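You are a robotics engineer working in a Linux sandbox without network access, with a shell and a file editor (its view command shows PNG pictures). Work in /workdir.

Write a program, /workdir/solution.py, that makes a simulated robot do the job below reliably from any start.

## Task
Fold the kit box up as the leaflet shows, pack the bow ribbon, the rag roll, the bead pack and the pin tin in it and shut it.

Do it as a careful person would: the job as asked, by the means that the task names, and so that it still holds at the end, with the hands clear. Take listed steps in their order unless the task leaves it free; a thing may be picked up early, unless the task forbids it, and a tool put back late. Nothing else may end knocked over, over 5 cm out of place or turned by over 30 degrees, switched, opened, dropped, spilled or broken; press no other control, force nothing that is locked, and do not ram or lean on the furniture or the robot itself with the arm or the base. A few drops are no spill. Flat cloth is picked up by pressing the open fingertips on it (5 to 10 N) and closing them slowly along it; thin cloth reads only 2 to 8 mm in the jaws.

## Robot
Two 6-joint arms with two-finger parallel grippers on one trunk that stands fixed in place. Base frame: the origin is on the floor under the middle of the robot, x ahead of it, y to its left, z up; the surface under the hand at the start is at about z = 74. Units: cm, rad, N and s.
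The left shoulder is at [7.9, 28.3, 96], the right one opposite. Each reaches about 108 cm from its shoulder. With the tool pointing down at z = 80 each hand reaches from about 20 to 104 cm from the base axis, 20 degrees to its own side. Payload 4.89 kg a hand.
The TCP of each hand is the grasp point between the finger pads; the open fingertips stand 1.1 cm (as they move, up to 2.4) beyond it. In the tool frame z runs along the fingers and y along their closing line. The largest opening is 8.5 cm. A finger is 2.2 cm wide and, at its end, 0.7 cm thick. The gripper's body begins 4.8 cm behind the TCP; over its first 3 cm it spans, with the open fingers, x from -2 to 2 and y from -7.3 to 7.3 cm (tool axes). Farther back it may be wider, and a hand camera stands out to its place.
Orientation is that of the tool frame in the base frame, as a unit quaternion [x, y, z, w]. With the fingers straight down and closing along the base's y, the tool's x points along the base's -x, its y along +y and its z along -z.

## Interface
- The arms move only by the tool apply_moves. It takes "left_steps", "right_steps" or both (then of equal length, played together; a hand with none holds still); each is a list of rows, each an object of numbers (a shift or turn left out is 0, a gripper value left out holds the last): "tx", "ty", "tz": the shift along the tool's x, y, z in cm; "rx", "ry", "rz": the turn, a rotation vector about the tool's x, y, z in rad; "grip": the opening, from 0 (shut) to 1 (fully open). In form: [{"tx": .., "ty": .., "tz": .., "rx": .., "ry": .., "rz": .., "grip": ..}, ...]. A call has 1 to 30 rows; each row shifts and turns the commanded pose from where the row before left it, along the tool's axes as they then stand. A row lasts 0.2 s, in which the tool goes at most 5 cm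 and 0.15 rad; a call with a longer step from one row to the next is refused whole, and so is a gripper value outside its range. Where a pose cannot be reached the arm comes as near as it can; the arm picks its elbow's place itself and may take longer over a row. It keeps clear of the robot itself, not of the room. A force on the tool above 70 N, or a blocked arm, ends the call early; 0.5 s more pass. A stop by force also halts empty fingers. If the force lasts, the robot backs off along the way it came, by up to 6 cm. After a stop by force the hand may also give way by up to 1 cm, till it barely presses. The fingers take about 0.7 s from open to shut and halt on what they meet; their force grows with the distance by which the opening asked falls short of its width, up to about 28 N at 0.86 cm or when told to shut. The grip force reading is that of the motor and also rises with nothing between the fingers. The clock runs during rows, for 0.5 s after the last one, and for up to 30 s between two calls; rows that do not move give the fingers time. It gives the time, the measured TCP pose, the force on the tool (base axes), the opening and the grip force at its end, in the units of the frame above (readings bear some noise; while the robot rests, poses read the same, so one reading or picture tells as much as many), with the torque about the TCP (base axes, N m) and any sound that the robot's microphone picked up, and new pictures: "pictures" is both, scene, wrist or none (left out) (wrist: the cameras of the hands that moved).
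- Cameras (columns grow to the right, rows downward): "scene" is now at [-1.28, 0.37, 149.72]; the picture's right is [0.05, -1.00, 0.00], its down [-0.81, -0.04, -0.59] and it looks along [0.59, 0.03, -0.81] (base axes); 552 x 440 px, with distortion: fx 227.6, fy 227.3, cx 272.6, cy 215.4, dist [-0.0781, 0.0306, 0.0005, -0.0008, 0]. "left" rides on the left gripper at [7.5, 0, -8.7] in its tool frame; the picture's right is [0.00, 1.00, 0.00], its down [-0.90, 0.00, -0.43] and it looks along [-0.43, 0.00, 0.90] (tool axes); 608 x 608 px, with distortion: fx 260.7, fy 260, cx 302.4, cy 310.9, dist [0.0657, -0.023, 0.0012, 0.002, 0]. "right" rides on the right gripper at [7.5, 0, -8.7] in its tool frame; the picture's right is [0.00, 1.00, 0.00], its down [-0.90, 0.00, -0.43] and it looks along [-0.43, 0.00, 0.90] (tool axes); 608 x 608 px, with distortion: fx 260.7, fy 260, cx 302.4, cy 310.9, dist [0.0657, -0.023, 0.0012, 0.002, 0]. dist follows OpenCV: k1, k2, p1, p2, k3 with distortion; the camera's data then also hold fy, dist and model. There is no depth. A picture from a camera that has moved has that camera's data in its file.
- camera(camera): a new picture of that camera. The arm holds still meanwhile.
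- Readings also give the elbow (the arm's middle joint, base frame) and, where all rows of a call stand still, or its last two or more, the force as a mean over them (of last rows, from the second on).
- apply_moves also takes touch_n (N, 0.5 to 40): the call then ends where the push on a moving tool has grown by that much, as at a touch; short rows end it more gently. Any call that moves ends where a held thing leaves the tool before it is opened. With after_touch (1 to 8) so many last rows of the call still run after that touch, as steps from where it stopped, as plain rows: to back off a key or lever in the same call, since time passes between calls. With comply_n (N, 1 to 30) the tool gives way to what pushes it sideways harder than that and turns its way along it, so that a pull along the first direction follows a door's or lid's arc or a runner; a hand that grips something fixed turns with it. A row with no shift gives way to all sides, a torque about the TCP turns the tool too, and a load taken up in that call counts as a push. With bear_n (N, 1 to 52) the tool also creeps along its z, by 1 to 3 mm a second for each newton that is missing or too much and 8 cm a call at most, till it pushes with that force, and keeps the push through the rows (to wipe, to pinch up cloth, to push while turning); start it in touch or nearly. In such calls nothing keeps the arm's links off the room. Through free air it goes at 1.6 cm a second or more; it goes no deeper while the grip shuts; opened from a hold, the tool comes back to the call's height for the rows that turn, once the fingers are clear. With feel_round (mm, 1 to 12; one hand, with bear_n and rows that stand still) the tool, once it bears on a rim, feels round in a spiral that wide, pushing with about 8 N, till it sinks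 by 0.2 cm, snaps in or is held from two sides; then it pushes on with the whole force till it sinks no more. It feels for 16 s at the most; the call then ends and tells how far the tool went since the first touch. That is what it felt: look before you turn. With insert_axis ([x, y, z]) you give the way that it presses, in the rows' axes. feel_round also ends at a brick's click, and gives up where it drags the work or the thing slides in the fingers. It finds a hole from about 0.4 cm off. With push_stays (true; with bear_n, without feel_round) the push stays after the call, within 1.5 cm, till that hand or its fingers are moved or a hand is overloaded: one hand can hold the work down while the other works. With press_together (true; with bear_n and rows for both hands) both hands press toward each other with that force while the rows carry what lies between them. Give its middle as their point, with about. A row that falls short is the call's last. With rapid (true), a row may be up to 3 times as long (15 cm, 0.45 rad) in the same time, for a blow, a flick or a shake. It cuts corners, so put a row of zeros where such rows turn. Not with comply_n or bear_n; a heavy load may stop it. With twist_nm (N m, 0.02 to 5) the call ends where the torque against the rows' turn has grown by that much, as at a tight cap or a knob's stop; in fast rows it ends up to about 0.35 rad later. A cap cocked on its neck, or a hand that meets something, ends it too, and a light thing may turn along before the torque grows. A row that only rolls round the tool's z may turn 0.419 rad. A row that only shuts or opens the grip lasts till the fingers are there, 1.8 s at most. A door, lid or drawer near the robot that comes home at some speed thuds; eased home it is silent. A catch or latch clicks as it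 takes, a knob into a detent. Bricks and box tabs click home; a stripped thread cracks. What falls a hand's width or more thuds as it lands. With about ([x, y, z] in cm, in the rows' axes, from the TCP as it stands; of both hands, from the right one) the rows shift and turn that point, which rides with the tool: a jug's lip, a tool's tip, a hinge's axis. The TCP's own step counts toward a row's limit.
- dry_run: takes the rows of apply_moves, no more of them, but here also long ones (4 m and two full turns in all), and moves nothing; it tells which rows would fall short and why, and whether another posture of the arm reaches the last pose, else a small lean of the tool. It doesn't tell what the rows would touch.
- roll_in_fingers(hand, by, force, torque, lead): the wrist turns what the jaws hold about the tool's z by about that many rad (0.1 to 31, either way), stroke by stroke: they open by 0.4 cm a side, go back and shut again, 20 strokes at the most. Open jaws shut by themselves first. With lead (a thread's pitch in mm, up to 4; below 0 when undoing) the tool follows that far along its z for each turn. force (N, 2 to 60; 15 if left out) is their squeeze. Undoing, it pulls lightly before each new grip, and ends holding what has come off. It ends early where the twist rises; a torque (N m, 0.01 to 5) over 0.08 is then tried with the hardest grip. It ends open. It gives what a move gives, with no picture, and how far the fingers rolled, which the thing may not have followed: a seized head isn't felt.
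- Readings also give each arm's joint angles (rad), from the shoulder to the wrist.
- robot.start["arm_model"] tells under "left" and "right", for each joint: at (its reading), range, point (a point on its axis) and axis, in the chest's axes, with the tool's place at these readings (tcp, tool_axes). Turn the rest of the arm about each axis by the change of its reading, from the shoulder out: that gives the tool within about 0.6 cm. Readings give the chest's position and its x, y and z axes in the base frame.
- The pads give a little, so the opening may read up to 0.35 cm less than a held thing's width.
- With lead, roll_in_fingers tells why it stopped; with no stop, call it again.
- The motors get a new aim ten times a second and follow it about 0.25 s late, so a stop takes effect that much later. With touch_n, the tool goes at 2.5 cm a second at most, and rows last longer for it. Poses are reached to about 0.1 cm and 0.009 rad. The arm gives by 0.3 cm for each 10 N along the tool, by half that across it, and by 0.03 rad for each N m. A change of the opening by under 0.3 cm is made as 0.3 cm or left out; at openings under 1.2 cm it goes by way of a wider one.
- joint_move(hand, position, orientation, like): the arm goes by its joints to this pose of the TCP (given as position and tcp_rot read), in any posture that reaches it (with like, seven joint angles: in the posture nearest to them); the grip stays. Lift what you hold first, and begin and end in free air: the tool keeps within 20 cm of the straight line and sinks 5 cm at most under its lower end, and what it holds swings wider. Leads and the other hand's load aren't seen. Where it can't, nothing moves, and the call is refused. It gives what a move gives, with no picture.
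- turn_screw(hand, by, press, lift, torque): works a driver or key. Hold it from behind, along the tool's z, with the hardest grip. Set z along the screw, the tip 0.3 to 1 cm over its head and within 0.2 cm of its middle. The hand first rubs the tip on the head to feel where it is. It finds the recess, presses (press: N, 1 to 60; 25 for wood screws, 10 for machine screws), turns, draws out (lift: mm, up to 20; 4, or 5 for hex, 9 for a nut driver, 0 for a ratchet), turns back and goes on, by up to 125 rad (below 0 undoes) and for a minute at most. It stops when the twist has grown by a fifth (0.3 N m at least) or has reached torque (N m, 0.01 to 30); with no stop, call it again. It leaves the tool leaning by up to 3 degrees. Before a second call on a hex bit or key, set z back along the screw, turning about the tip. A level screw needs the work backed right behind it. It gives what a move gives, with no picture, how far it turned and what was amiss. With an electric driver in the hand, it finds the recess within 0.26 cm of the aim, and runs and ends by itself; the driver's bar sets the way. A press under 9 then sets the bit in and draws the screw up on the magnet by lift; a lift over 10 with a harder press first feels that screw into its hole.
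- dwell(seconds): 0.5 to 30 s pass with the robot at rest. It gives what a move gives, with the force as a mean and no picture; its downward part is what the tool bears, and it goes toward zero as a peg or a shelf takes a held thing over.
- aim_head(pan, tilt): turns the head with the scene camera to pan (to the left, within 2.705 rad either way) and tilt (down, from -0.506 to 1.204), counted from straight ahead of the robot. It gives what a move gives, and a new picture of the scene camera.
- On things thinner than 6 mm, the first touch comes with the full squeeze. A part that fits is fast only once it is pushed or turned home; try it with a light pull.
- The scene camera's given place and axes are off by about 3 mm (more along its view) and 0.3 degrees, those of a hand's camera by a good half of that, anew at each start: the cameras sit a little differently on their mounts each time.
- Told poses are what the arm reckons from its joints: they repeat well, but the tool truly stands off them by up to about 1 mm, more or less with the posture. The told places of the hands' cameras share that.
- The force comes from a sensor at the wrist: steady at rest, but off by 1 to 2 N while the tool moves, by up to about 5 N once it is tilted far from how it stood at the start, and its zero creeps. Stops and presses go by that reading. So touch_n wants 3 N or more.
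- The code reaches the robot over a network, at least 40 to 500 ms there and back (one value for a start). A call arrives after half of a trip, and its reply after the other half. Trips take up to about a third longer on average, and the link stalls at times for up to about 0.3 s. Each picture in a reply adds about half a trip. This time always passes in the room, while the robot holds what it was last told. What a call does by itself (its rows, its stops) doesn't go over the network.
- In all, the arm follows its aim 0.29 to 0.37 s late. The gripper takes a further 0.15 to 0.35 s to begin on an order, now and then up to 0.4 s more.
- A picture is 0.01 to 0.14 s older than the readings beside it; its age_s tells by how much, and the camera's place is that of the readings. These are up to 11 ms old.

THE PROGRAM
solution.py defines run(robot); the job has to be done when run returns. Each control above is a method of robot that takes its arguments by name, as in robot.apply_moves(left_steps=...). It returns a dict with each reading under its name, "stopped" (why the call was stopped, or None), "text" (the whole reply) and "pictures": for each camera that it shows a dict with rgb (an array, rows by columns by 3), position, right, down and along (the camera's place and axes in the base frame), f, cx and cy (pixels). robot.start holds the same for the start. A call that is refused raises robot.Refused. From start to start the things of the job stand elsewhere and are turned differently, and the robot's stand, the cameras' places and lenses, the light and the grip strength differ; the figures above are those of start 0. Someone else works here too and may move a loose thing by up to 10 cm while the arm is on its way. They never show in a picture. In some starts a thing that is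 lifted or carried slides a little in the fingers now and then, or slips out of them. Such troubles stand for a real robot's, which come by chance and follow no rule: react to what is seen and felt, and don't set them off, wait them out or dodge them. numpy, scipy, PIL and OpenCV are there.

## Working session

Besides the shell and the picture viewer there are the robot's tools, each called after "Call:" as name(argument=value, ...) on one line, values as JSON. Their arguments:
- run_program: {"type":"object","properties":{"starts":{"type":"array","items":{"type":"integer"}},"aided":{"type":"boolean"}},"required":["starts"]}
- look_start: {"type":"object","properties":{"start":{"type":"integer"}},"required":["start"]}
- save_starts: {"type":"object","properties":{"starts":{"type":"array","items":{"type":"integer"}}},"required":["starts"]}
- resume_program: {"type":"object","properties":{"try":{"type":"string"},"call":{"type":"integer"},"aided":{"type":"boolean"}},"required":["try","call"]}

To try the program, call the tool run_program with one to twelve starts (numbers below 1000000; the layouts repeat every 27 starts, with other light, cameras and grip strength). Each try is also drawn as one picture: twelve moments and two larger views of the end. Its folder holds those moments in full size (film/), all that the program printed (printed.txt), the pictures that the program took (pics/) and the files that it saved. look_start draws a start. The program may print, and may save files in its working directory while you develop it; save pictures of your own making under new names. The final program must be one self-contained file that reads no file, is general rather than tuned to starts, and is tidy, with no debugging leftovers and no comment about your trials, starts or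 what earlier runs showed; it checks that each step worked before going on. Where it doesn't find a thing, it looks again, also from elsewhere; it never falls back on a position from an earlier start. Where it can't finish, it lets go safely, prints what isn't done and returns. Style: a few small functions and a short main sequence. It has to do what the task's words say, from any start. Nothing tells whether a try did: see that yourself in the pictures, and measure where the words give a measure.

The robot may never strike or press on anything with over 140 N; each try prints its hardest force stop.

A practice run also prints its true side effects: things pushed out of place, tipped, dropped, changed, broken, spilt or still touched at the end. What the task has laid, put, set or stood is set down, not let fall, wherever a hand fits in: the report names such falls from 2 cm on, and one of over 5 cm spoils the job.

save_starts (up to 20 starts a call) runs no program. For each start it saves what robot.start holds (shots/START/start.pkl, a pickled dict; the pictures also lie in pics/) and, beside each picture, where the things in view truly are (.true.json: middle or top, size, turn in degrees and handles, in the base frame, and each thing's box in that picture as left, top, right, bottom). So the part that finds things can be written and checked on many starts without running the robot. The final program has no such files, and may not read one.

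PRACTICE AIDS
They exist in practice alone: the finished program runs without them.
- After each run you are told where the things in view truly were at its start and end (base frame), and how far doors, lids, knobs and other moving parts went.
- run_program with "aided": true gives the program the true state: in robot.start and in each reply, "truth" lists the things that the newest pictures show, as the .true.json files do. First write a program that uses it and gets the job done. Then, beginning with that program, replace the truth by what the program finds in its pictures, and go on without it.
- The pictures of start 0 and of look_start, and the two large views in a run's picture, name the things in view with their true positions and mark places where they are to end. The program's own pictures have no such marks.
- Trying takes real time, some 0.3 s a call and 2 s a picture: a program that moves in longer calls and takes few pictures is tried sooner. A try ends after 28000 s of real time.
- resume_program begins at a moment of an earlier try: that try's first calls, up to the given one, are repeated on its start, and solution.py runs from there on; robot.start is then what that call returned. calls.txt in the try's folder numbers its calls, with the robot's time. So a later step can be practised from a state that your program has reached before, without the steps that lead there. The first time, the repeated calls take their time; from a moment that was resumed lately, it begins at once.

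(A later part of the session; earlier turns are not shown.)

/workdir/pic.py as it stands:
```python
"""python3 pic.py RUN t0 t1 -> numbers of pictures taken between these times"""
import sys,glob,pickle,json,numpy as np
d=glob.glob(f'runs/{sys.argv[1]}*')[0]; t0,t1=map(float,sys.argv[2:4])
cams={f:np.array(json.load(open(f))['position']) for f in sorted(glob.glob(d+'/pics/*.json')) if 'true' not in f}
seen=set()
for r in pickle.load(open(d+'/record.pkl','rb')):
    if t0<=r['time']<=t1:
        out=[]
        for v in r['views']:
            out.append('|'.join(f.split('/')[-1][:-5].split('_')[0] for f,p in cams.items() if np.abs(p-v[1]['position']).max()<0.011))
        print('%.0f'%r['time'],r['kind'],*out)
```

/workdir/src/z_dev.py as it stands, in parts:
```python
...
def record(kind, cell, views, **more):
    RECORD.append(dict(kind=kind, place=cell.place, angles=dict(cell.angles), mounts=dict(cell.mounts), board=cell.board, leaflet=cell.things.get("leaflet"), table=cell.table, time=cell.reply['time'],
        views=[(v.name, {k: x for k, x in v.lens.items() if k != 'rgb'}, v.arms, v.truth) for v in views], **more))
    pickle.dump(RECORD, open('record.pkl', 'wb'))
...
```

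```bash
cd /workdir; sed -n '/^\[12[0-9][0-9]\]/,/^\[14[0-9][0-9]\]/p' runs/103_start109/log.txt | cut -c1-200; awk '$2>1290 && $2<1312' runs/103_start109/calls.txt; python3 pic.py 103_start109 1280 1400; python3 - <<'E'
import pickle,numpy as np,glob,re,sys
np.set_printoptions(precision=1,suppress=True,linewidth=200)
R=pickle.load(open('runs/103_start109/record.pkl','rb'))
for r in R:
    if 1270<r['time']<1400:
        print('%.0f'%r['time'],r['kind'],r['place'][0],'%.0f'%r['place'][1])
        for v in r['views']:
            n=len(v[2])//2; print('    ',v[0],np.array(v[1]['position']),np.array(v[1]['along'])*10,'R tip',v[2][n],'wrist',v[2][n+20],v[2][n+23], 'L tip',v[2][0])
print(r['table'][:,:2].tolist()); print(r['leaflet'].min(0),r['leaflet'].max(0))
E
ls runs/103_start109/film; head -3 runs/103_start109/pics/000_scene.json | cut -c1-300
```

```text
[1215]        rw=23 moved -0.8 -0.1 1.1 s 0.78 
[1220] fold_up right room 2.5 cost 0.8
[1248]        lbe=93 rw=78 moved -0.2 -0.0 -0.1 s 0.76 
[1254] fold_up right room 2.5 cost 0.8
[1277]        rw=92 moved -0.3 -0.2 1.7 s 0.77 
[1287] fold_up right room 2.5 cost 0.0
[1303]    ! right travel 633 the right wrist leant on something, up to 30 N | stopped in row 13 (right hand): the arm was blocked; the commanded pose is now the measured one [-0.1  2.6  1.1]
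      failed: the right arm finds no free way ['travel', 'bring', 'view_from']
[1308]    ! right travel 633 the right wrist leant on something, up to 14 N [-2.   0.2 -1.1]
[1318]        fl=13 lbe=90 moved -0.1 -1.4 -0.2 s 0.77 
[1325] fold_up right room 2.5 cost 0.0
[1345]        fl=21 lbe=87 moved 0.1 -0.9 0.2 s 0.77 
[1349] fold_up right room 2.5 cost 0.0
[1364]    ! right travel 633 the right wrist leant on something, up to 40 N | stopped in row 12 (right hand): the arm was blocked; the commanded pose is now the measured one [0.1 2.6 1.6]
      failed: the right arm finds no free way ['travel', 'bring', 'view_from']
[1380]        fl=25 lbe=90 moved -0.0 -1.3 -0.0 s 0.76 
[1386] fold_up right room 2.5 cost 0.0
[1412]        fl=68 moved -0.1 -0.3 -0.1 s 0.74 
383 1297.2 s apply_moves
384 1299.4 s apply_moves
385 1302.7 s apply_moves
386 1307.5 s apply_moves
387 1307.6 s camera
1287 glance 434
1318 measure 440 442 444
1325 glance 446
1345 measure 452 454
1349 glance 456
1380 measure 462 464 466
1386 glance 468
1277 measure [ 50. -54.  74.] 183
     right [ 26.6 -76.6 102.5] [ 6.4  2.4 -7.3] R tip [ 32.  -68.8  94.6] wrist [ 23.5 -69.6 121.6] [ 20.6 -60.8 116.5] L tip [ 43.9  64.8 106.1]
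     right [ 56.5 -75.1 102.6] [-3.1  1.9 -9.3] R tip [ 52.2 -67.9  93.5] wrist [ 71.3 -67.  114.4] [ 60.2 -64.9 115.9] L tip [ 43.9  64.8 106.1]
1287 glance [ 50.3 -53.7  74. ] 185
     right [ 60.5 -86.   91. ] [-4.3  0.  -9. ] R tip [ 53.4 -90.8  82.1] wrist [ 53.1 -87.4 110.2] [ 45.2 -80.5 106.8] L tip [ 43.9  64.8 106.1]
1318 measure [ 50.3 -53.7  74. ] 185
     right [ 51.4 -66.5  95.7] [-2.4 -7.  -6.8] R tip [ 46.1 -77.1  91.9] wrist [ 40.1 -54.7 108.3] [ 33.7 -54.1  99. ] L tip [ 43.9  64.8 106.1]
     right [ 69.7 -72.1  97.4] [-7.2  1.5 -6.8] R tip [ 63.2 -75.1  87.3] wrist [ 74.  -87.9 110.2] [ 65.2 -83.  114.6] L tip [ 43.9  64.8 106.1]
     right [ 40.9 -37.5  97.5] [ 3.7 -8.  -4.7] R tip [ 49.7 -45.8  94.9] wrist [ 38.6 -32.7 117.4] [ 30.  -35.7 110.5] L tip [ 43.9  64.8 106.1]
1325 glance [ 50.2 -52.3  74. ] 185
     right [ 60.3 -84.5  91. ] [-4.3 -0.  -9. ] R tip [ 53.2 -89.4  82.1] wrist [ 52.8 -85.8 110.2] [ 44.9 -79.  106.7] L tip [ 43.9  64.7 106.1]
1345 measure [ 50.2 -52.3  74. ] 185
     right [  54.6 -107.1   96.2] [-2.7  8.  -5.3] R tip [  46.5 -100.1   90.1] wrist [  48.1 -115.3  114. ] [  42.8 -106.4  117. ] L tip [ 44.   64.8 106.1]
     right [ 51.2 -64.9  96.1] [-2.4 -7.  -6.8] R tip [ 45.9 -75.5  92.5] wrist [ 40.  -53.  108.7] [ 33.4 -52.6  99.5] L tip [ 44.   64.7 106.1]
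1349 glance [ 50.  -51.4  74. ] 185
     right [ 60.4 -83.5  91. ] [-4.3 -0.  -9. ] R tip [ 53.3 -88.4  82. ] wrist [ 52.9 -84.9 110.1] [ 44.9 -78.2 106.6] L tip [ 44.   64.7 106.1]
1380 measure [ 50.  -51.4  74. ] 185
     right [ 51.1 -63.9  96.3] [-2.4 -7.  -6.8] R tip [ 45.8 -74.5  92.6] wrist [ 39.9 -52.1 109. ] [ 33.2 -51.7  99.8] L tip [ 44.   64.7 106.2]
     right [ 69.6 -69.7  97.5] [-7.9  3.  -5.3] R tip [ 58.9 -71.5  91.3] wrist [ 71.5 -80.  115.3] [ 62.1 -75.4 118.6] L tip [ 44.   64.7 106.2]
     right [ 40.6 -35.3  97.4] [ 3.7 -8.  -4.7] R tip [ 49.4 -43.6  94.9] wrist [ 38.2 -30.4 117.3] [ 29.6 -34.  110.6] L tip [ 44.   64.7 106.2]
1386 glance [ 50.  -50.2  74. ] 185
     right [ 60.3 -82.3  90.9] [-4.3 -0.  -9. ] R tip [ 53.1 -87.3  82. ] wrist [ 52.9 -83.7 110.2] [ 44.8 -77.1 106.7] L tip [ 44.   64.7 106.2]
[[29.0, 6.0], [29.0, -116.0], [30.0, -119.0], [31.0, -120.0], [130.0, -130.0], [134.0, -130.0], [134.0, -128.0], [110.0, 2.0], [109.0, 6.0], [105.0, 7.0], [64.0, 7.0]]
[ 67.2 -76.5  74. ] [ 92.  -31.6 101. ]
00_0s.png
01_36s.png
02_108s.png
03_157s.png
04_259s.png
05_389s.png
06_627s.png
07_871s.png
08_1078s.png
09_1268s.png
10_1566s.png
11_1818s.png
{"position": [-1.78, -3.27, 150.01], "right": [-0.4321, -0.9018, 0.0], "down": [-0.7064, 0.3385, -0.6217], "along": [0.5606, -0.2687, -0.7833], "f": 227.3, "cx": 272.6, "cy": 215.4, "fy": 227.0, "dist": [-0.0781, 0.0306, 0.0005, -0.0008, 0], "model": "radial", "age_s": 0.045}
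```

View /workdir/runs/103_start109/film.png

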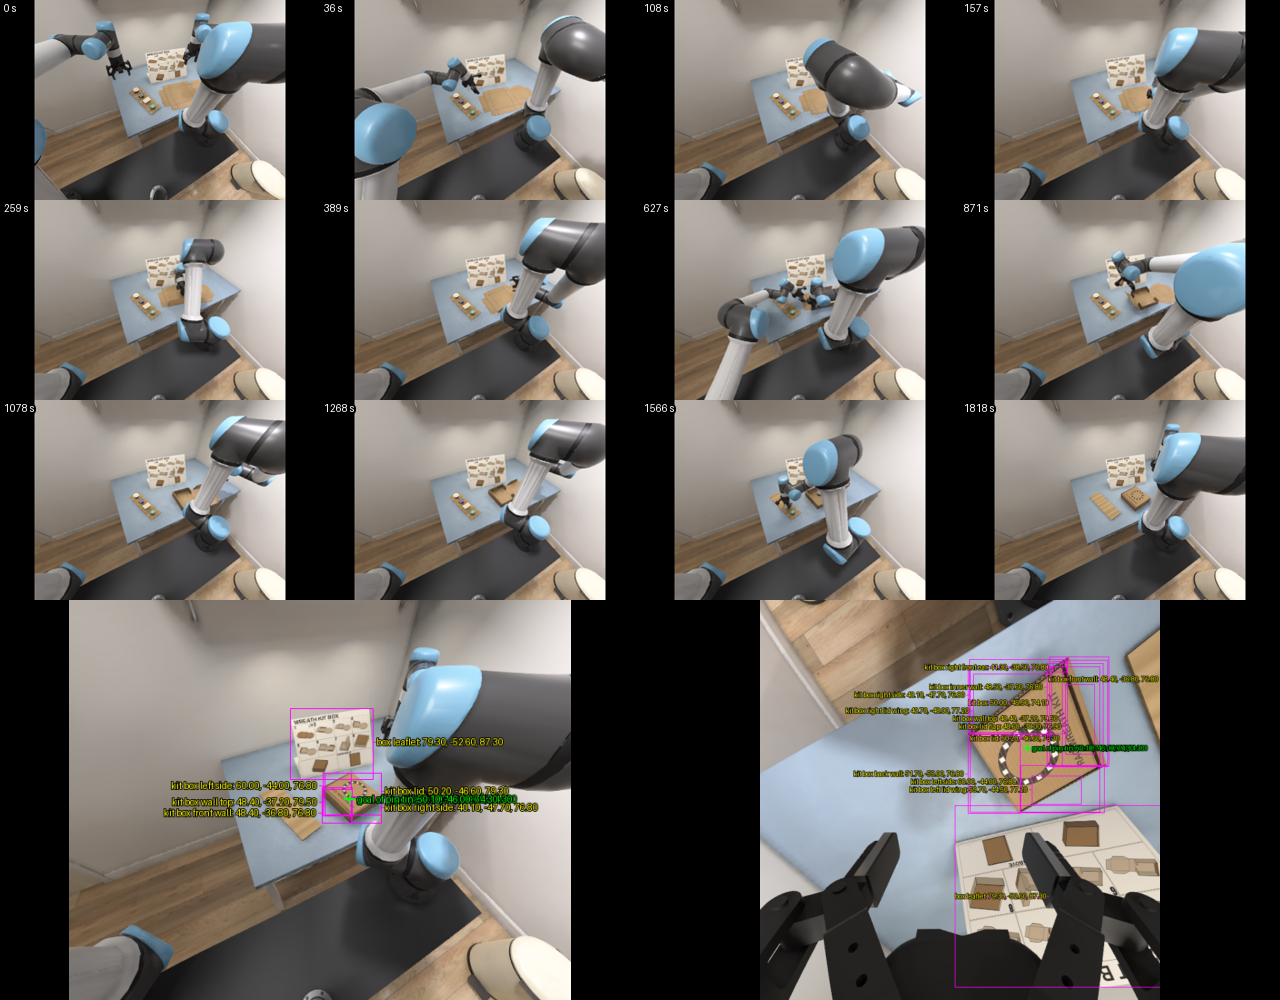

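```bash
cd /workdir; ls; wc -l src/*.py; cat mk.sh; cat src/a_geom.py src/b_see.py
```

```text
avg.npy
crop.py
devutil.py
ed.py
exp.py
layouts.pkl
m1.png
m2.png
mk.sh
mock.py
mock1.txt
mock2.txt
mockA.txt
mockB.txt
mont.py
o0.txt
o1.txt
o2.txt
old
p.sh
pic.py
pics
rec.py
replay.py
runs
shots
show_truth.py
solution.py
src
src_bak_096
src_bak_1620
start0
stuck.pkl
t10.py
t11.py
t12.py
t13.py
t14.py
t15.py
t16.py
t17.py
t18.py
t19.py
t20.py
t21.py
t22.py
t23.py
t30.py
t31.py
t32.py
t7.py
t8.py
t9.py
top.py
  290 src/a_geom.py
  191 src/b_see.py
  194 src/c_rig.py
  174 src/d_fit.py
  159 src/d_look.py
   53 src/dev.py
  465 src/e_fold.py
  147 src/f_pack.py
   46 src/g_main.py
  111 src/z_dev.py
 1830 total
cd /workdir && (cat src/[a-g]_*.py; echo "MODE = '${1:-real}'"; cat src/z_dev.py; cat exp.py) > solution.py && python3 -c "import solution" ; rm -rf __pycache__
"""Fold the kit box, pack the four goods and shut the lid.

Card springs back, so each panel is bent past its place.  After every move the box is measured
again, by fitting a hinged model of it to the edges in the hands' pictures.  Units: cm, degrees, N.
"""
import contextlib
import itertools
import re
from collections import namedtuple

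import cv2
import numpy as np
from scipy import ndimage
from scipy.linalg import block_diag
from scipy.spatial import ConvexHull, cKDTree
from scipy.spatial.distance import cdist
from scipy.spatial.transform import Rotation

X, Y, Z = np.eye(3)
TABLE = 74.0
NOTHING = np.zeros((1, 3)) - 99
SIDE = {'left': 1, 'right': -1}
OTHER = {'left': 'right', 'right': 'left'}


class Failed(Exception):
    """A step cannot be done."""


# ---------------------------------------------------------------- geometry
# A place is (origin, yaw).  A pose is (point between the fingertips, tool axes, opening).

def sin(a):
    return np.sin(np.radians(a))


def cos(a):
    return np.cos(np.radians(a))


def norm(v):
    return np.linalg.norm(v, axis=-1)


def unit(v):
    return v / np.maximum(norm(v), 1e-9)[..., None]


def rot(axis, angle):
    x, y, z = axis
    k = np.array([[0, -z, y], [z, 0, -x], [-y, x, 0]])
    return np.eye(3) + sin(angle) * k + (1 - cos(angle)) * k @ k


def heading(angle):
    return cos(angle) * X + sin(angle) * Y


def placed(points, place):
    return points @ rot(Z, place[1]).T + place[0]


def unplaced(points, place):
    return (points - place[0]) @ rot(Z, place[1])


def inverse(place):
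    return unplaced(np.zeros(3), place), -place[1]


def carried(poses, R, t):
    return [(R @ tip + t, R @ axes, gap) for tip, axes, gap in poses]


def posed(poses, place):
    return carried(poses, rot(Z, place[1]), place[0])


def upright(x):
    """Tool axes with the fingers down and the camera toward x."""
    return np.column_stack([x, (x[1], -x[0], 0), -Z])


def tip_length(gap):
    """How far the fingertips stand beyond the TCP."""
    return 0.96 * np.sqrt(5.715 ** 2 - (gap / 2 - 0.49) ** 2) - 3.042


def shifted(pose, by):
    return pose[0] + by, pose[1], pose[2]


def raised(pose, by):
    return shifted(pose, by * Z)


def backed(pose, by):
    return shifted(pose, -by * pose[1][:, 2])


def gaping(pose, gap):
    return pose[0], pose[1], gap


def turned(pose, point, axis, angle):
    R = rot(axis, angle)
    return point + R @ (pose[0] - point), R @ pose[1], pose[2]


def stack(poses):
    return tuple(np.array(part, float) for part in zip(*poses))


def between(keys, n):
    """n even steps from each key to the next, without the first key."""
    keys = np.array(keys, float)
    return [state for a, b in zip(keys, keys[1:]) for state in np.linspace(a, b, n + 1)[1:]]


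def rectangle(x0, x1, y0, y1, z=0.0):
    return np.array([[x0, y0, z], [x1, y0, z], [x1, y1, z], [x0, y1, z]], float)


def trace(outline, step):
    """Points along a closed outline, with its direction at each."""
    points, ways = [], []
    for a, b in zip(outline, np.roll(outline, -1, 0)):
        n = max(1, round(norm(b - a) / step))
        points += [a + (b - a) * (i + 0.5) / n for i in range(n)]
        ways += [unit(b - a)] * n
    return np.array(points), np.array(ways)


def sheet(outline, step=0.8):
    """Points all over a convex outline."""
    middle, rim = outline.mean(0), np.r_[outline, trace(outline, step)[0]]
    return np.concatenate([middle + k * (rim - middle) for k in (1, 0.75, 0.5, 0.25)])


def depth_inside(outline, points):
    """How far points lie within a convex outline, seen from above."""
    sides = ConvexHull(outline[:, :2]).equations
    return -(points[..., :2] @ sides[:, :2].T + sides[:, 2]).max(-1)


# ---------------------------------------------------------------- the arms

# Spheres of the hand: x, y, z in the tool's axes, radius, and how y follows the opening.
FINGER = [(0, 0.3, 1.3, 0.8, 0.5), (0, 0.5, -0.3, 1.0, 0.5), (0, 1.3, -2.6, 1.5, 0.47),
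          (0, 3.2, -4.6, 1.6, 0.33), (0, 5.0, -6.5, 1.6, 0.14), (0, 2.2, -9.0, 2.5, 0.25)]
HAND = np.array([(x, s * y, z, r, s * k) for x, y, z, r, k in FINGER for s in (1, -1)]
                + [(0, 0, -6.8, 2.4, 0), (8.5, 0, -10.2, 2.2, 0), (5.3, 0, -11.7, 1.4, 0), (-3.8, 0, -10.4, 2.4, 0)]
                + [(0, 0, z, 4.1, 0) for z in (-13, -16.5, -20, -24, -28)])
RADII = np.r_[HAND[:, 3], 4.3, 5.0, 4.3, 4.3, 4.3, 5.0, [4.6] * 8, [6.2] * 9]
TIPS, WRIST, UPPER_ARM = slice(0, 4), slice(0, 23), slice(38, None)
STAND = np.array([(16, y, z) for y in range(-58, 59, 2) for z in (72, 76, 80)]
                 + [(-8, 0, z) + r * heading(a) for a in range(0, 360, 30)
                    for z, r in [(z, 5) for z in range(84, 140, 4)] + [(142, 10), (148, 10)]], float)


def shoulder(hand):
    return np.array([6.0, 42.0 * SIDE[hand], 96.0])


def wrist_axes(hand, tip, z, gap):
    """Wrist centre, normal of the arm's plane and axis of the fifth joint."""
    w = tip - (24.2 + tip_length(gap))[:, None] * z
    v = w - shoulder(hand)
    a = np.arctan2(v[:, 1], v[:, 0]) + np.arcsin(np.clip(13.4 * SIDE[hand] / norm(v[:, :2]), -1, 1))
    n = np.column_stack([-np.sin(a), np.cos(a), 0 * a])
    return w, n, unit(np.cross(z, n))


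def wrist_roll(hand, tip, R, gap):
    e = wrist_axes(hand, tip, R[:, :, 2], gap)[2]
    return np.arctan2((e * R[:, :, 1]).sum(1), -(e * R[:, :, 0]).sum(1))


def arm_spheres(hand, poses):
    """Sphere centres from the fingertips to the shoulder, and the room left in the joints."""
    tip, R, gap = stack(poses)
    z, home = R[:, :, 2], shoulder(hand)
    local = np.repeat(HAND[None, :, :3], len(tip), 0)
    local[:, :, 1] += gap[:, None] * HAND[:, 4]
    local[:, :, 2] -= np.where(HAND[:, 2] > -5, 2.4, tip_length(gap)[:, None])
    w, n, e = wrist_axes(hand, tip, z, gap)
    inward = -SIDE[hand] * n
    wrist = w - 10 * e - 12.7 * inward
    v = wrist - 0.7 * inward - home
    far = norm(v)
    along = np.clip((far ** 2 + 42.5 ** 2 - 39.2 ** 2) / (2 * far), -42.5, 42.5)
    elbow = home + unit(v) * along[:, None] + np.cross(unit(v), n) * np.sqrt(42.5 ** 2 - along ** 2)[:, None]
    links = [w - 6.5 * e, w - 13 * e] + [wrist + k * inward for k in (10, 5.5, 1, -3)]
    links += [wrist + (elbow - wrist) * t for t in np.linspace(0.12, 0.88, 8)]
    links += [elbow, elbow + 7 * inward] + [elbow + (home - elbow) * t + 13.8 * inward for t in np.linspace(0, 1, 6)]
    centres = np.concatenate([tip[:, None] + local @ R.transpose(0, 2, 1), np.stack(links + [home + 0 * w], 1)], 1)
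    own = norm(centres[:, WRIST, None] - centres[:, None, UPPER_ARM]) - RADII[WRIST, None] - RADII[UPPER_ARM]
    return centres, np.min([81.0 - far, far - 17, norm((w - home)[:, :2]) - 20, own.min((1, 2)) - 1,
                            20 * (2.98 - np.abs(wrist_roll(hand, tip, R, gap))), 20 * (0.9 - np.abs((z * n).sum(1)))], 0)


def apart(a, b):
    """For each pose of one arm, its least distance from all poses of the other."""
    gaps = cdist(a.reshape(-1, 3), b.reshape(-1, 3)) - np.tile(RADII, len(a))[:, None] - np.tile(RADII, len(b))
    return gaps.reshape(len(a), -1).min(1)


def blend(hand, a, b):
    """Poses after a up to b, swinging round the shoulder and rolling the wrist the way that its joint allows."""
    tip, R, gap = stack([a, b])
    roll, v = wrist_roll(hand, tip, R, gap), tip - shoulder(hand)
    swing = np.degrees(np.arctan2(v[:, 1], v[:, 0]))
    ends = [np.r_[s, f, p @ rot(Z, s), axes[:, 2] @ rot(Z, s)] for s, f, p, axes in zip(swing, roll, v, R)]
    turn = abs(roll[1] - roll[0]) + np.radians(abs(swing[1] - swing[0])) + norm(R[1, :, 2] - R[0, :, 2])
    states = np.array(between(ends, 1 + int(max(norm(tip[1] - tip[0]) / 3, turn / 0.12))))
    tips, z = (np.array([rot(Z, s[0]) @ s[k:k + 3] for s in states]) for k in (2, 5))
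    tips, z, gaps = tips + shoulder(hand), unit(z), np.full(len(z), gap[1])
    back = -wrist_axes(hand, tips, z, gaps)[2]
    x = np.cos(states[:, 1:2]) * back + np.sin(states[:, 1:2]) * np.cross(z, back)
    return list(zip(tips, np.stack([x, np.cross(z, x), z], 2), gaps))[:-1] + [b]


# ---------------------------------------------------------------- the box
# Box frame: z up from the table, y toward the lid, the origin under the middle of the base.

Panel = namedtuple('Panel', 'parent crease way outline')


def box_panels():
    """Each panel of the flat blank, with a point on its crease and the way that leads from it."""
    def strip(half, y0, y1):
        return [(-half, y0), (-half, y1), (half, y1), (half, y0)]
    panels = {'base': (None, (0, 0), Y, strip(10.15, -9.16, 9.16)),
              'front': ('base', (0, -9.16), -Y, strip(10.3, -9.16, -14.46)),
              'top': ('front', (0, -14.46), -Y, strip(9.85, -14.46, -15.14)),
              'inner': ('top', (0, -15.14), -Y, [(-9.85, -15.14), (-9.6, -20.3), (9.6, -20.3), (9.85, -15.14)]),
              'back': ('base', (0, 9.16), Y, strip(10.15, 9.16, 14.45)),
              'lid': ('back', (0, 14.45), Y, strip(9.7, 14.45, 31.75)),
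              'flap': ('lid', (0, 31.75), Y, [(-9.3, 31.75), (-8.05, 36.25), (8.05, 36.25), (9.3, 31.75)])}
    wing = [(9.7, 14.9), (11.45, 15.85), (12.9, 17.55), (14.2, 20.1), (14.2, 29.35), (9.7, 31.15)]
    ear = [(10.45, 8.82), (10.45, 14.8), (14.3, 14.8), (15.3, 12.85), (15.3, 8.82)]
    side = [(10.15, -8.82), (15.5, -8.82), (15.5, 8.82), (10.15, 8.82)]
    for name, s in (('left', -1), ('right', 1)):
        panels[name + ' side'] = ('base', (10.15 * s, 0), s * X, np.multiply(side, (s, 1)))
        panels[name + ' wing'] = ('lid', (9.7 * s, 24.5), s * X, np.multiply(wing, (s, 1)))
        for end, t in (('front', -1), ('back', 1)):
            panels[f'{name} {end} ear'] = (name + ' side', (12.9 * s, 8.82 * t), t * Y, np.multiply(ear, (s, t)))
    return {name: Panel(parent, np.r_[crease, 0.15], way, np.c_[outline, np.full(len(outline), 0.15)])
            for name, (parent, crease, way, outline) in panels.items()}


PANELS = box_panels()
SHEETS = {name: sheet(panel.outline) for name, panel in PANELS.items()}
SIDES, WINGS = ('left side', 'right side'), ('left wing', 'right wing')
EARS = ('left front ear', 'right front ear', 'left back ear', 'right back ear')
ROLL, LID = ('front', 'top', 'inner'), ('back', 'lid', 'flap') + WINGS
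FOOTING = np.r_[rectangle(-8, 8, -6, 7), [16 * Y]]


def family(name):
    """A panel and all that hang on it."""
    return [name] + [n for child, panel in PANELS.items() if panel.parent == name for n in family(child)]


def folded(name, angles):
    """Turn and shift that take a panel from the flat blank to its place in the box frame."""
    parent, crease, way, _ = PANELS[name]
    if parent is None:
        return np.eye(3), np.zeros(3)
    R, t = folded(parent, angles)
    turn = rot((way[1], -way[0], 0), angles[name])
    return R @ turn, R @ (crease - turn @ crease) + t


def on_panel(name, angles, points):
    R, t = folded(name, angles)
    return points @ R.T + t


def locked(angles):
    return abs(angles['front'] - 90) < 5 and sum(angles[name] for name in ROLL) > 260


def upheld(angles):
    """A standing side is gripped a little farther in than it leans, lest each grip open it more."""
    return {**angles, **{name: min(angles[name] + 5, 90) for name in SIDES if angles[name] > 65}}


def card_points(angles, names=PANELS):
    return np.concatenate([on_panel(name, angles, SHEETS[name]) for name in names])


# ---------------------------------------------------------------- pictures

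GRID = np.stack(np.meshgrid(np.arange(0., 140), np.arange(-130., 80), TABLE, indexing='ij'), -1)[:, :, 0]


class View:
    """A picture with its camera and the arms' spheres, which hide parts of it."""

    def __init__(self, name, picture, arms, mount):
        self.name, self.lens, self.arms = name, picture, arms
        self.colour = cv2.GaussianBlur(np.log(picture['rgb'].astype(np.float32) + 12), (0, 0), 0.8)
        self.remount(mount)

    def remount(self, mount):
        """mount is how the camera truly sits off its told place: a shift and a turn in its own axes."""
        axes = np.array([self.lens[key] for key in ('right', 'down', 'along')], float)
        self.eye = self.lens['position'] + mount[:3] @ axes
        self.axes = Rotation.from_rotvec(mount[3:], degrees=True).as_matrix().T @ axes

    def project(self, points):
        d = (points - self.eye) @ self.axes.T
        x, y = np.moveaxis(d[..., :2] / np.maximum(d[..., 2:], 0.1), -1, 0)
        k1, k2, p1, p2, k3 = self.lens['dist']
        r2 = np.minimum(x * x + y * y, 2.8)
        g = 1 + r2 * (k1 + r2 * (k2 + r2 * k3))
        return np.stack([self.lens['f'] * (x * g + 2 * p1 * x * y + p2 * (r2 + 2 * x * x)) + self.lens['cx'],
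                         self.lens['fy'] * (y * g + p1 * (r2 + 2 * y * y) + 2 * p2 * x * y) + self.lens['cy']], -1)

    def read(self, pixels):
        """Logarithms of red, green and blue at an array of rows of pixels."""
        return cv2.remap(self.colour, pixels.astype(np.float32), None, cv2.INTER_LINEAR, borderMode=cv2.BORDER_REPLICATE)

    def shows(self, points):
        pixels, rays, spheres = self.project(points), points - self.eye, self.arms - self.eye
        inside = np.all((pixels > 6) & (pixels < np.array(self.colour.shape[1::-1]) - 6), -1)
        along, far2 = unit(rays) @ spheres.T, (spheres ** 2).sum(1)
        size = np.tile(RADII, 2) * 1.15 + 0.3
        hit = (along > size) & (along < np.linalg.norm(rays, axis=-1)[..., None]) & (far2 - along ** 2 < size ** 2)
        return inside & (rays @ self.axes[2] > 1) & ~hit.any(-1)


def edges(view, points, ways, reach):
    """Edges that cross the normals of lines at points, within reach pixels.

    Gives their offsets and strengths, and by how many pixels each line moves for a cm along x, y and z.
    """
    pixels = view.project(points)
    slopes = (view.project(points[:, None] + 0.01 * np.eye(3)) - pixels[:, None]) / 0.01
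    along = unit(np.einsum('ni,nij->nj', ways, slopes))
    normals, steps = along[:, ::-1] * [1, -1], np.arange(-reach - 2, reach + 3)
    lines = pixels[:, None] + steps[:, None] * normals[:, None]
    colour = sum(view.read(lines + k * along[:, None]) for k in (-3, -1.5, 0, 1.5, 3)) / 5
    rise = norm(colour[:, 2:] - colour[:, :-2]) / 2
    before, at, after = rise[:, :-2], rise[:, 1:-1], rise[:, 2:]
    peak = (at >= before) & (at > after)
    offsets = steps[2:-2] + peak * (after - before) / (2 * np.maximum(2 * at - before - after, 1e-6))
    return offsets, peak * at ** 2 / (at ** 2 + 0.05 ** 2), np.einsum('nij,nj->ni', slopes, normals)


def nearest(offsets, strengths, spread):
    """For each line, the weight and offset of the edge that suits it best."""
    weights = strengths * np.exp(-(offsets / spread) ** 2 / 2)
    return weights.max(1), offsets[np.arange(len(offsets)), weights.argmax(1)]


def traits(view, points):
    """Warmth, greenness and brightness at a grid of points, against those of the blue table; and where they count."""
    def sample(grid):
        colour = view.read(view.project(grid))
        near = norm(grid - view.eye) < 3 * (view.eye[2] - TABLE)
        return colour @ np.array([[1, 0, -1], [-0.5, 1, -0.5], [1 / 3] * 3]).T, view.shows(grid) & near & (colour.max(2) > 3.6)
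    (values, seen), (table, lit) = sample(points), sample(GRID[::2, ::2])
    table = table[lit & (table[..., 2] > 4)]
    if len(table) < 100:
        return np.moveaxis(values, 2, 0), 0 * seen
    return np.moveaxis(values - np.median(table[table[:, 0] <= np.percentile(table[:, 0], 16)], 0), 2, 0), seen


def surfaces(views):
    """Maps of the table's plane: where it looks like the table, like paper and like card or wood."""
    votes, counts = 0, 0
    for view in views:
        (warmth, _, light), seen = traits(view, GRID)
        seen = seen * (light > -0.9)
        votes += seen * np.array([warmth < 0.13, (warmth > 0.15) & (warmth < 0.38), warmth > 0.4])
        counts += seen
    return votes / np.maximum(counts, 1)


def filled(outlines, place, shape=GRID.shape[:2], corner=GRID[0, 0]):
    """Map of the cells that outlines cover at a place (origin, yaw)."""
    mask = np.zeros(shape, np.float32)
    for outline in outlines:
        cv2.fillPoly(mask, [np.int32(16 * (placed(outline, place) - corner)[:, 1::-1])], 1, shift=4)
    return mask


def peak(scores, yaws, grid):
    """The highest score in a stack of maps, and its place."""
    k, *at = np.unravel_index(np.argmax(scores), np.shape(scores))
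    return scores[k][tuple(at)], (grid[tuple(at)], float(yaws[k]))


def match(thing, inside, around, outside):
    """Score and place where one map is high within the inside outlines, and another in the outside ones round them."""
    yaws, scores = range(-180, 180, 3), []
    for yaw in yaws:
        core, halo = (filled(outlines, (0, yaw), (81, 81), -40) for outlines in (inside, outside))
        halo *= 1 - core
        scores.append(sum(cv2.filter2D(np.float32(image), -1, mask / mask.sum() / 2, borderType=cv2.BORDER_CONSTANT)
                          for image, mask in ((thing, core), (around, halo))))
    return peak(scores, yaws, GRID)


BLANK = [panel[3] for panel in PANELS.values()]
BOARD = rectangle(-5.5, 5.5, -17, 17)


def find_things(views):
    """The least score, the places of the blank, the board and the leaflet's foot, and the table's outline."""
    table, paper, card = surfaces(views)
    a, blank = match(card - table, BLANK, table - card, [outline + 3 * heading(way) for outline in BLANK for way in range(0, 360, 45)])
    b, board = match(card + paper - table, [BOARD * 0.95], table - card - paper, [rectangle(-8, 8, -19.5, 19.5)])
    known = ndimage.binary_dilation(filled(BLANK, blank) + filled([BOARD], board), iterations=2)
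    parts = ndimage.label(ndimage.binary_opening(table > 0.6, np.ones((3, 3))) | known)[0]
    top = (parts == np.bincount(parts[known]).argmax()) & (table > 0.6)
    outline = GRID[top][ConvexHull(GRID[top][:, :2]).vertices]
    free = known | (filled([outline], (0, 0)) == 0)
    c, leaflet = match(np.where(free, -1, card + paper - table), [rectangle(-20, 20, 0.5, 5)], table - card - paper, [rectangle(-24, 24, -3, 1.5)])
    return min(a + 0.2, b + 0.1, c), blank, board, leaflet, outline


# Width, length and height of the goods; all but the bead pack are round.
GOODS = {'bow ribbon': (5.4, 5.4, 2.5), 'rag roll': (5.2, 5.2, 2.6), 'bead pack': (4.4, 6.0, 2.4), 'pin tin': (5.0, 5.0, 2.2)}


def good_outline(name):
    width, length, height = GOODS[name]
    if width != length:
        return rectangle(-width / 2, width / 2, -length / 2, length / 2, height)
    return np.array([width / 2 * heading(a) + height * Z for a in range(0, 360, 15)])


def good_points(name, place):
    top = sheet(good_outline(name))
    return placed(np.r_[top, top * [1, 1, 0.4]], place)


def edge_map(values, seen):
    """Edges of a stack of maps, as complex numbers with twice their normals' angles and a size of up to 1."""
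    slopes = ndimage.gaussian_filter(values, (0, 0.7, 0.7), (0, 1, 0)) + 1j * ndimage.gaussian_filter(values, (0, 0.7, 0.7), (0, 0, 1))
    return seen * (slopes ** 2).sum(0) / ((np.abs(slopes) ** 2).sum(0) + 0.04 ** 2)


def rim_match(lines, outline):
    """Map of how well edges run along an outline, with four cells to a cm."""
    points, ways = trace(outline, 0.4)
    return -np.mean([(np.roll(lines, -np.int32(np.round(4 * point[:2])), (0, 1)) * (way[0] - 1j * way[1]) ** 2).real
                     for point, way in zip(points, ways)], 0)


def find_goods(view, near, table):
    """Score and place of each good's best match within 24 cm of a point and within the table's outline."""
    grid = np.stack(np.meshgrid(*[np.arange(-24, 24, 0.25) + middle for middle in near[:2]], TABLE, indexing='ij'), -1)[:, :, 0]
    (warmth, green, light), seen = top = traits(view, grid + 2.9 * Z)
    lines = 0.85 * edge_map(*top) + 0.4 * edge_map(*traits(view, grid + 0.6 * Z))
    plain, tin, mean, square = (ndimage.uniform_filter(1.0 * image, 13) for image in (
        seen * (warmth > 0.11) * (warmth < 0.55) * (green < 0.13), seen * (green > 0.13), light, light ** 2))
    check = square - mean ** 2 > 0.2 ** 2
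    looks = {'bow ribbon': plain * ~check, 'rag roll': plain * check, 'bead pack': plain * ~check, 'pin tin': tin * 1.4}
    found = {}
    for name, like in looks.items():
        yaws = range(0, 180 if name == 'bead pack' else 1, 4)
        weight = np.clip(2.5 * like - 0.9, 0, 1) * (depth_inside(table, grid) > 0)
        found[name] = peak([weight * rim_match(lines, placed(good_outline(name), (0, yaw))) for yaw in yaws], yaws, grid)
    return found


def leaflet_points(place):
    return placed(np.array([(x, 9.65 + s * 10.2 * (1 - z / 28), z) for x in np.linspace(-21.5, 21.5, 36)
                            for z in np.linspace(0, 27, 24) for s in (1, -1)]), place)


def wall_points(table):
    """The room's walls rise from the table's far edges."""
    corners = cv2.boxPoints(cv2.minAreaRect(np.float32(table[:, :2])))
    points, ways = trace(np.c_[corners, np.zeros(4)], 3)
    far = np.abs(np.cross(points, ways)[:, 2]) > 70
    return np.concatenate([0.975 * points[far] + z * Z for z in range(75, 150, 3)])
```

```bash
cd /workdir; cat src/c_rig.py
```

```text
# ---------------------------------------------------------------- moving and planning

Option = namedtuple('Option', 'cost poses data', defaults=[None])
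Rated = namedtuple('Rated', 'score room spheres option')
Choice = namedtuple('Choice', 'score room hand job other')


class Task:
    """The ways to do a step: options for one hand, and maybe pins for the other, all in the box frame.

    The touched panels are no obstacles for the working fingers, the held ones for neither hand.  The footing
    needs the table under it, and tips holds the box's own turn and shift at each pose.
    """

    def __init__(self, angles, jobs, pins=(), touched=(), held=(), footing=FOOTING, hands=tuple(SIDE), tips=()):
        self.jobs, self.pins, self.footing, self.hands, self.tips = jobs, pins, footing, hands, tips
        self.card, self.untouched = (standing(card_points(angles, [n for n in PANELS if n not in skip]), tips)
                                     for skip in (held, (*held, *touched)))


def standing(points, all_of_them=False):
    return cKDTree(np.r_[NOTHING, points if all_of_them else points[points[:, 2] > 0.8]])


def parking(hand, swing):
    way = heading(swing * SIDE[hand])
    return shoulder(hand) + 44 * way + 9 * Z, upright(-way), 8.5


class Cell:
    """The robot with its commanded poses, and what is known of the box and the things round it."""

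    def __init__(self, robot):
        self.robot, self.reply, self.dice, self.unseen, self.clicks = robot, robot.start, np.random.default_rng(0), {}, 0
        self.aim = {hand: self.measured(hand) for hand in SIDE}
        self.mounts, self.trust = {camera: np.zeros(6) for camera in ('scene', *SIDE)}, np.eye(12) / 0.18 ** 2
        self.place, self.board, self.angles = (TABLE * Z, 0.0), None, dict.fromkeys(PANELS, 0.0)
        self.table, self.fixtures, self.things, self.goods = rectangle(-200, 200, -200, 200), cKDTree(STAND), {}, {}

    def measured(self, hand):
        R = Rotation.from_quat(self.reply[hand + '_tcp_rot']).as_matrix()
        gap = float(np.clip(self.reply[hand + '_finger_gap'], 0, 8.5))
        return self.reply[hand + '_position'] + tip_length(gap) * R[:, 2], R, gap

    def resume(self, hand, gap):
        """Go on from the measured pose; the rows are relative, so small misses would add up."""
        tip, R, now = self.measured(hand)
        self.aim[hand] = tip + (tip_length(gap) - tip_length(now)) * R[:, 2], R, gap

    def force(self, hand):
        return np.array(self.reply[hand + '_wrist_force'], float)

    def avoid(self, **things):
        """Note the points of things that the arms keep clear of."""
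        self.things.update(things)
        self.fixtures = cKDTree(np.concatenate([STAND, *self.things.values()]))

    def view(self, camera):
        self.reply = {**self.reply, **self.robot.camera(camera=camera)}
        return self.shown(camera)

    def shown(self, camera):
        arms = np.concatenate([arm_spheres(hand, [self.measured(hand)])[0][0] for hand in SIDE])
        return View(camera, self.reply['pictures'][camera], arms, self.mounts[camera])

    def wait(self, seconds):
        self.reply = self.robot.dwell(seconds=seconds)

    def rows(self, hand, poses, step):
        """Rows for apply_moves, each with the number of the pose that it leads to."""
        for k, ((tip0, R0, gap0), (tip1, R1, gap1)) in enumerate(zip([self.aim[hand]] + poses, poses)):
            shift = tip1 - tip_length(gap1) * R1[:, 2] - tip0 + tip_length(gap0) * R0[:, 2]
            turn = Rotation.from_matrix(R0.T @ R1).as_rotvec()
            n = 1 + int(max(norm(shift) / step, norm(turn) / 0.145))
            for i in range(n):
                axes = R0 @ Rotation.from_rotvec(turn * i / n).as_matrix()
                values = np.r_[axes.T @ shift / n, turn / n, gap1 / 8.5]
                yield k, dict(zip(('tx', 'ty', 'tz', 'rx', 'ry', 'rz', 'grip'), map(float, values)))

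    def move(self, hand, poses, step=4.5, holding=False, **options):
        """Go through poses of the base frame; tells whether the last one was reached."""
        numbers, rows = zip(*self.rows(hand, poses, step))
        for i in range(0, len(rows), 30):
            self.reply = self.robot.apply_moves(**{hand + '_steps': list(rows[i:i + 30])}, **options)
            self.clicks += self.reply['text'].count('click')
            done = not self.reply['stopped'] and 'out of reach' not in self.reply['text']
            if not done:
                break
        if done and 'bear_n' not in options:
            self.aim[hand] = poses[-1]
            return True
        self.resume(hand, poses[-1][2])
        lost = re.search(r'row (\d+).*left the tool', self.reply['text'])
        if lost and not holding:
            return self.move(hand, poses[numbers[min(i + int(lost[1]), len(rows) - 1)]:], step, **options)
        return done

    def work(self, hand, poses, step=4.5, **options):
        """Go through poses of the box frame; tells whether the last one was reached."""
        return self.move(hand, posed(poses, self.place), step, **options)

    def room(self, hand, poses, place, card, untouched, tips=(), load=0.0):
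        """Spheres of the arm at poses of the base frame, and at each pose its least margin."""
        spheres, joints = arm_spheres(hand, poses)
        local = unplaced(spheres, place)
        for k, (R, t) in enumerate(tips):
            local[k::len(tips)] = (local[k::len(tips)] - t) @ R
        sizes, heights = RADII.copy(), spheres[..., 2] - TABLE
        sizes[TIPS] += load - 1
        things = self.fixtures.query(spheres, distance_upper_bound=9)[0] - sizes
        walls = np.hstack([tree.query(part, distance_upper_bound=7.5)[0]
                           for tree, part in zip((untouched, card), np.split(local, [2 * len(FINGER)], 1))]) - sizes
        brink = np.where(heights[:, TIPS] < 1.5, depth_inside(self.table, spheres[:, TIPS]) - 1, 9)
        return spheres, np.min([joints, things.min(1), 3 * walls.min(1), 3 * (heights - sizes)[:, TIPS.stop:].min(1), brink.min(1)], 0)

    def route(self, hand, goal, load=0.0):
        """Poses that lead through free air to a pose of the base frame, or None."""
        start, card = self.aim[hand], standing(card_points(self.angles))
        other = arm_spheres(OTHER[hand], [self.aim[OTHER[hand]]])[0]
        spheres, room = self.room(hand, [goal], self.place, card, card, load=load)
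        if apart(spheres, other)[0] < 0.5 or room[0] < -1:
            return None
        dice, best = self.dice, (-0.7, None)
        for attempt in range(250):
            stops = [start, goal]
            if attempt:
                direct, spread = [start] + blend(hand, start, goal), 3 + attempt / 12
                at = np.sort(dice.choice([0, 0, 0.25, 0.5, 0.75, 1, 1], dice.integers(1, 3)))
                lift = spread * dice.uniform(-0.3, 1.3) * Z
                stops[1:1] = [shifted(direct[round(t * (len(direct) - 1))], lift + dice.normal(0, spread / 2, 3) * [1, 1, 0])
                              for t in at]
            path = [pose for a, b in zip(stops, stops[1:]) for pose in blend(hand, a, b) + [b]]
            spheres, room = self.room(hand, [start] + path, self.place, card, card, load=load)
            room = np.minimum(room, apart(spheres, other) - 1)
            gone = np.r_[0, np.cumsum(norm(np.diff(spheres, axis=0)).max(1))]
            wanted = np.min([room[0] + gone / 8, room[-1] + (gone[-1] - gone) / 8, 0 * gone + 2], 0)
            best = max(best, ((room - wanted).min(), path), key=lambda item: item[0])
            if best[0] > -0.15:
                break
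        return best[1]

    def travel(self, hand, goal):
        """Go through free air to a pose of the base frame; the other arm makes way if it has to."""
        path, other = self.route(hand, goal), OTHER[hand]
        nearby = [shifted(self.aim[other], by + 12 * SIDE[other] * k * Y) for k in (1, 0) for by in (8 * Z, 18 * Z, 10 * (X + Z))]
        for aside in [parking(other, swing) for swing in (25, 55, 85, 115)] + nearby:
            if path is None:
                way = self.route(other, aside)
                path = way and self.move(other, way) and self.route(hand, goal) or None
        if path is None or not self.move(hand, path + [goal] * 2):
            raise Failed(f'the {hand} arm finds no free way')
        self.resume(hand, goal[2])

    def ranked(self, hand, options, place, card, untouched, tips=()):
        if not options:
            return []
        poses = posed([pose for option in options for pose in option.poses], place)
        spheres, room = self.room(hand, poses, place, card, untouched, tips)
        wraps = np.abs(np.diff(wrist_roll(hand, *stack(poses)).reshape(len(options), -1))).max(1, initial=0) > np.pi
        rooms = room.reshape(len(options), -1).min(1) - 9 * wraps
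        rated = [Rated(min(room, 2.5) - option.cost, room, s, option)
                 for option, s, room in zip(options, np.split(spheres, len(options)), rooms) if room > -1]
        return sorted(rated, key=lambda item: -item.score)

    def idle(self, hand, place, n):
        """Options for a hand with nothing to do: stay, or swing aside."""
        poses = [self.aim[hand]] + [parking(hand, swing) for swing in (25, 55, 85, 115)]
        return [Option(0.05 * k, posed([pose], inverse(place)) * n) for k, pose in enumerate(poses)]

    def choose(self, task, place):
        """The hand, its job and the other hand's part with the most room all round."""
        best = Choice(-9, -9, None, None, None)
        support = 9 if task.footing is None else depth_inside(self.table, placed(task.footing, place)).min() + 1
        for hand in task.hands if support > -1 else ():
            jobs = self.ranked(hand, task.jobs, place, task.card, task.untouched, task.tips)
            others = jobs and self.ranked(OTHER[hand], task.pins or self.idle(OTHER[hand], place, len(task.tips) or 1),
                                          place, task.card, task.card, task.tips)
            for job, other in itertools.product(jobs[:30], others[:200]):
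                room, cost = min(job.room, other.room, support, 2.5), job.option.cost + other.option.cost
                if room - cost > best.score:
                    room = min(room, apart(job.spheres, other.spheres).min() - (1 if task.pins else 3))
                    best = max(best, Choice(room - cost, room, hand, job.option, other.option), key=lambda item: item.score)
        return best

    def bring(self, choice):
        """Take both hands to the first poses of their parts."""
        if choice.room < -0.3:
            raise Failed('there is no room for the hands')
        for hand, option in [(OTHER[choice.hand], choice.other), (choice.hand, choice.job)] * 2:
            goal = posed(option.poses[:1], self.place)[0]
            if norm(goal[0] - self.aim[hand][0]) + 20 * np.abs(goal[1] - self.aim[hand][1]).max() + abs(goal[2] - self.aim[hand][2]) > 0.8:
                self.travel(hand, goal)
```

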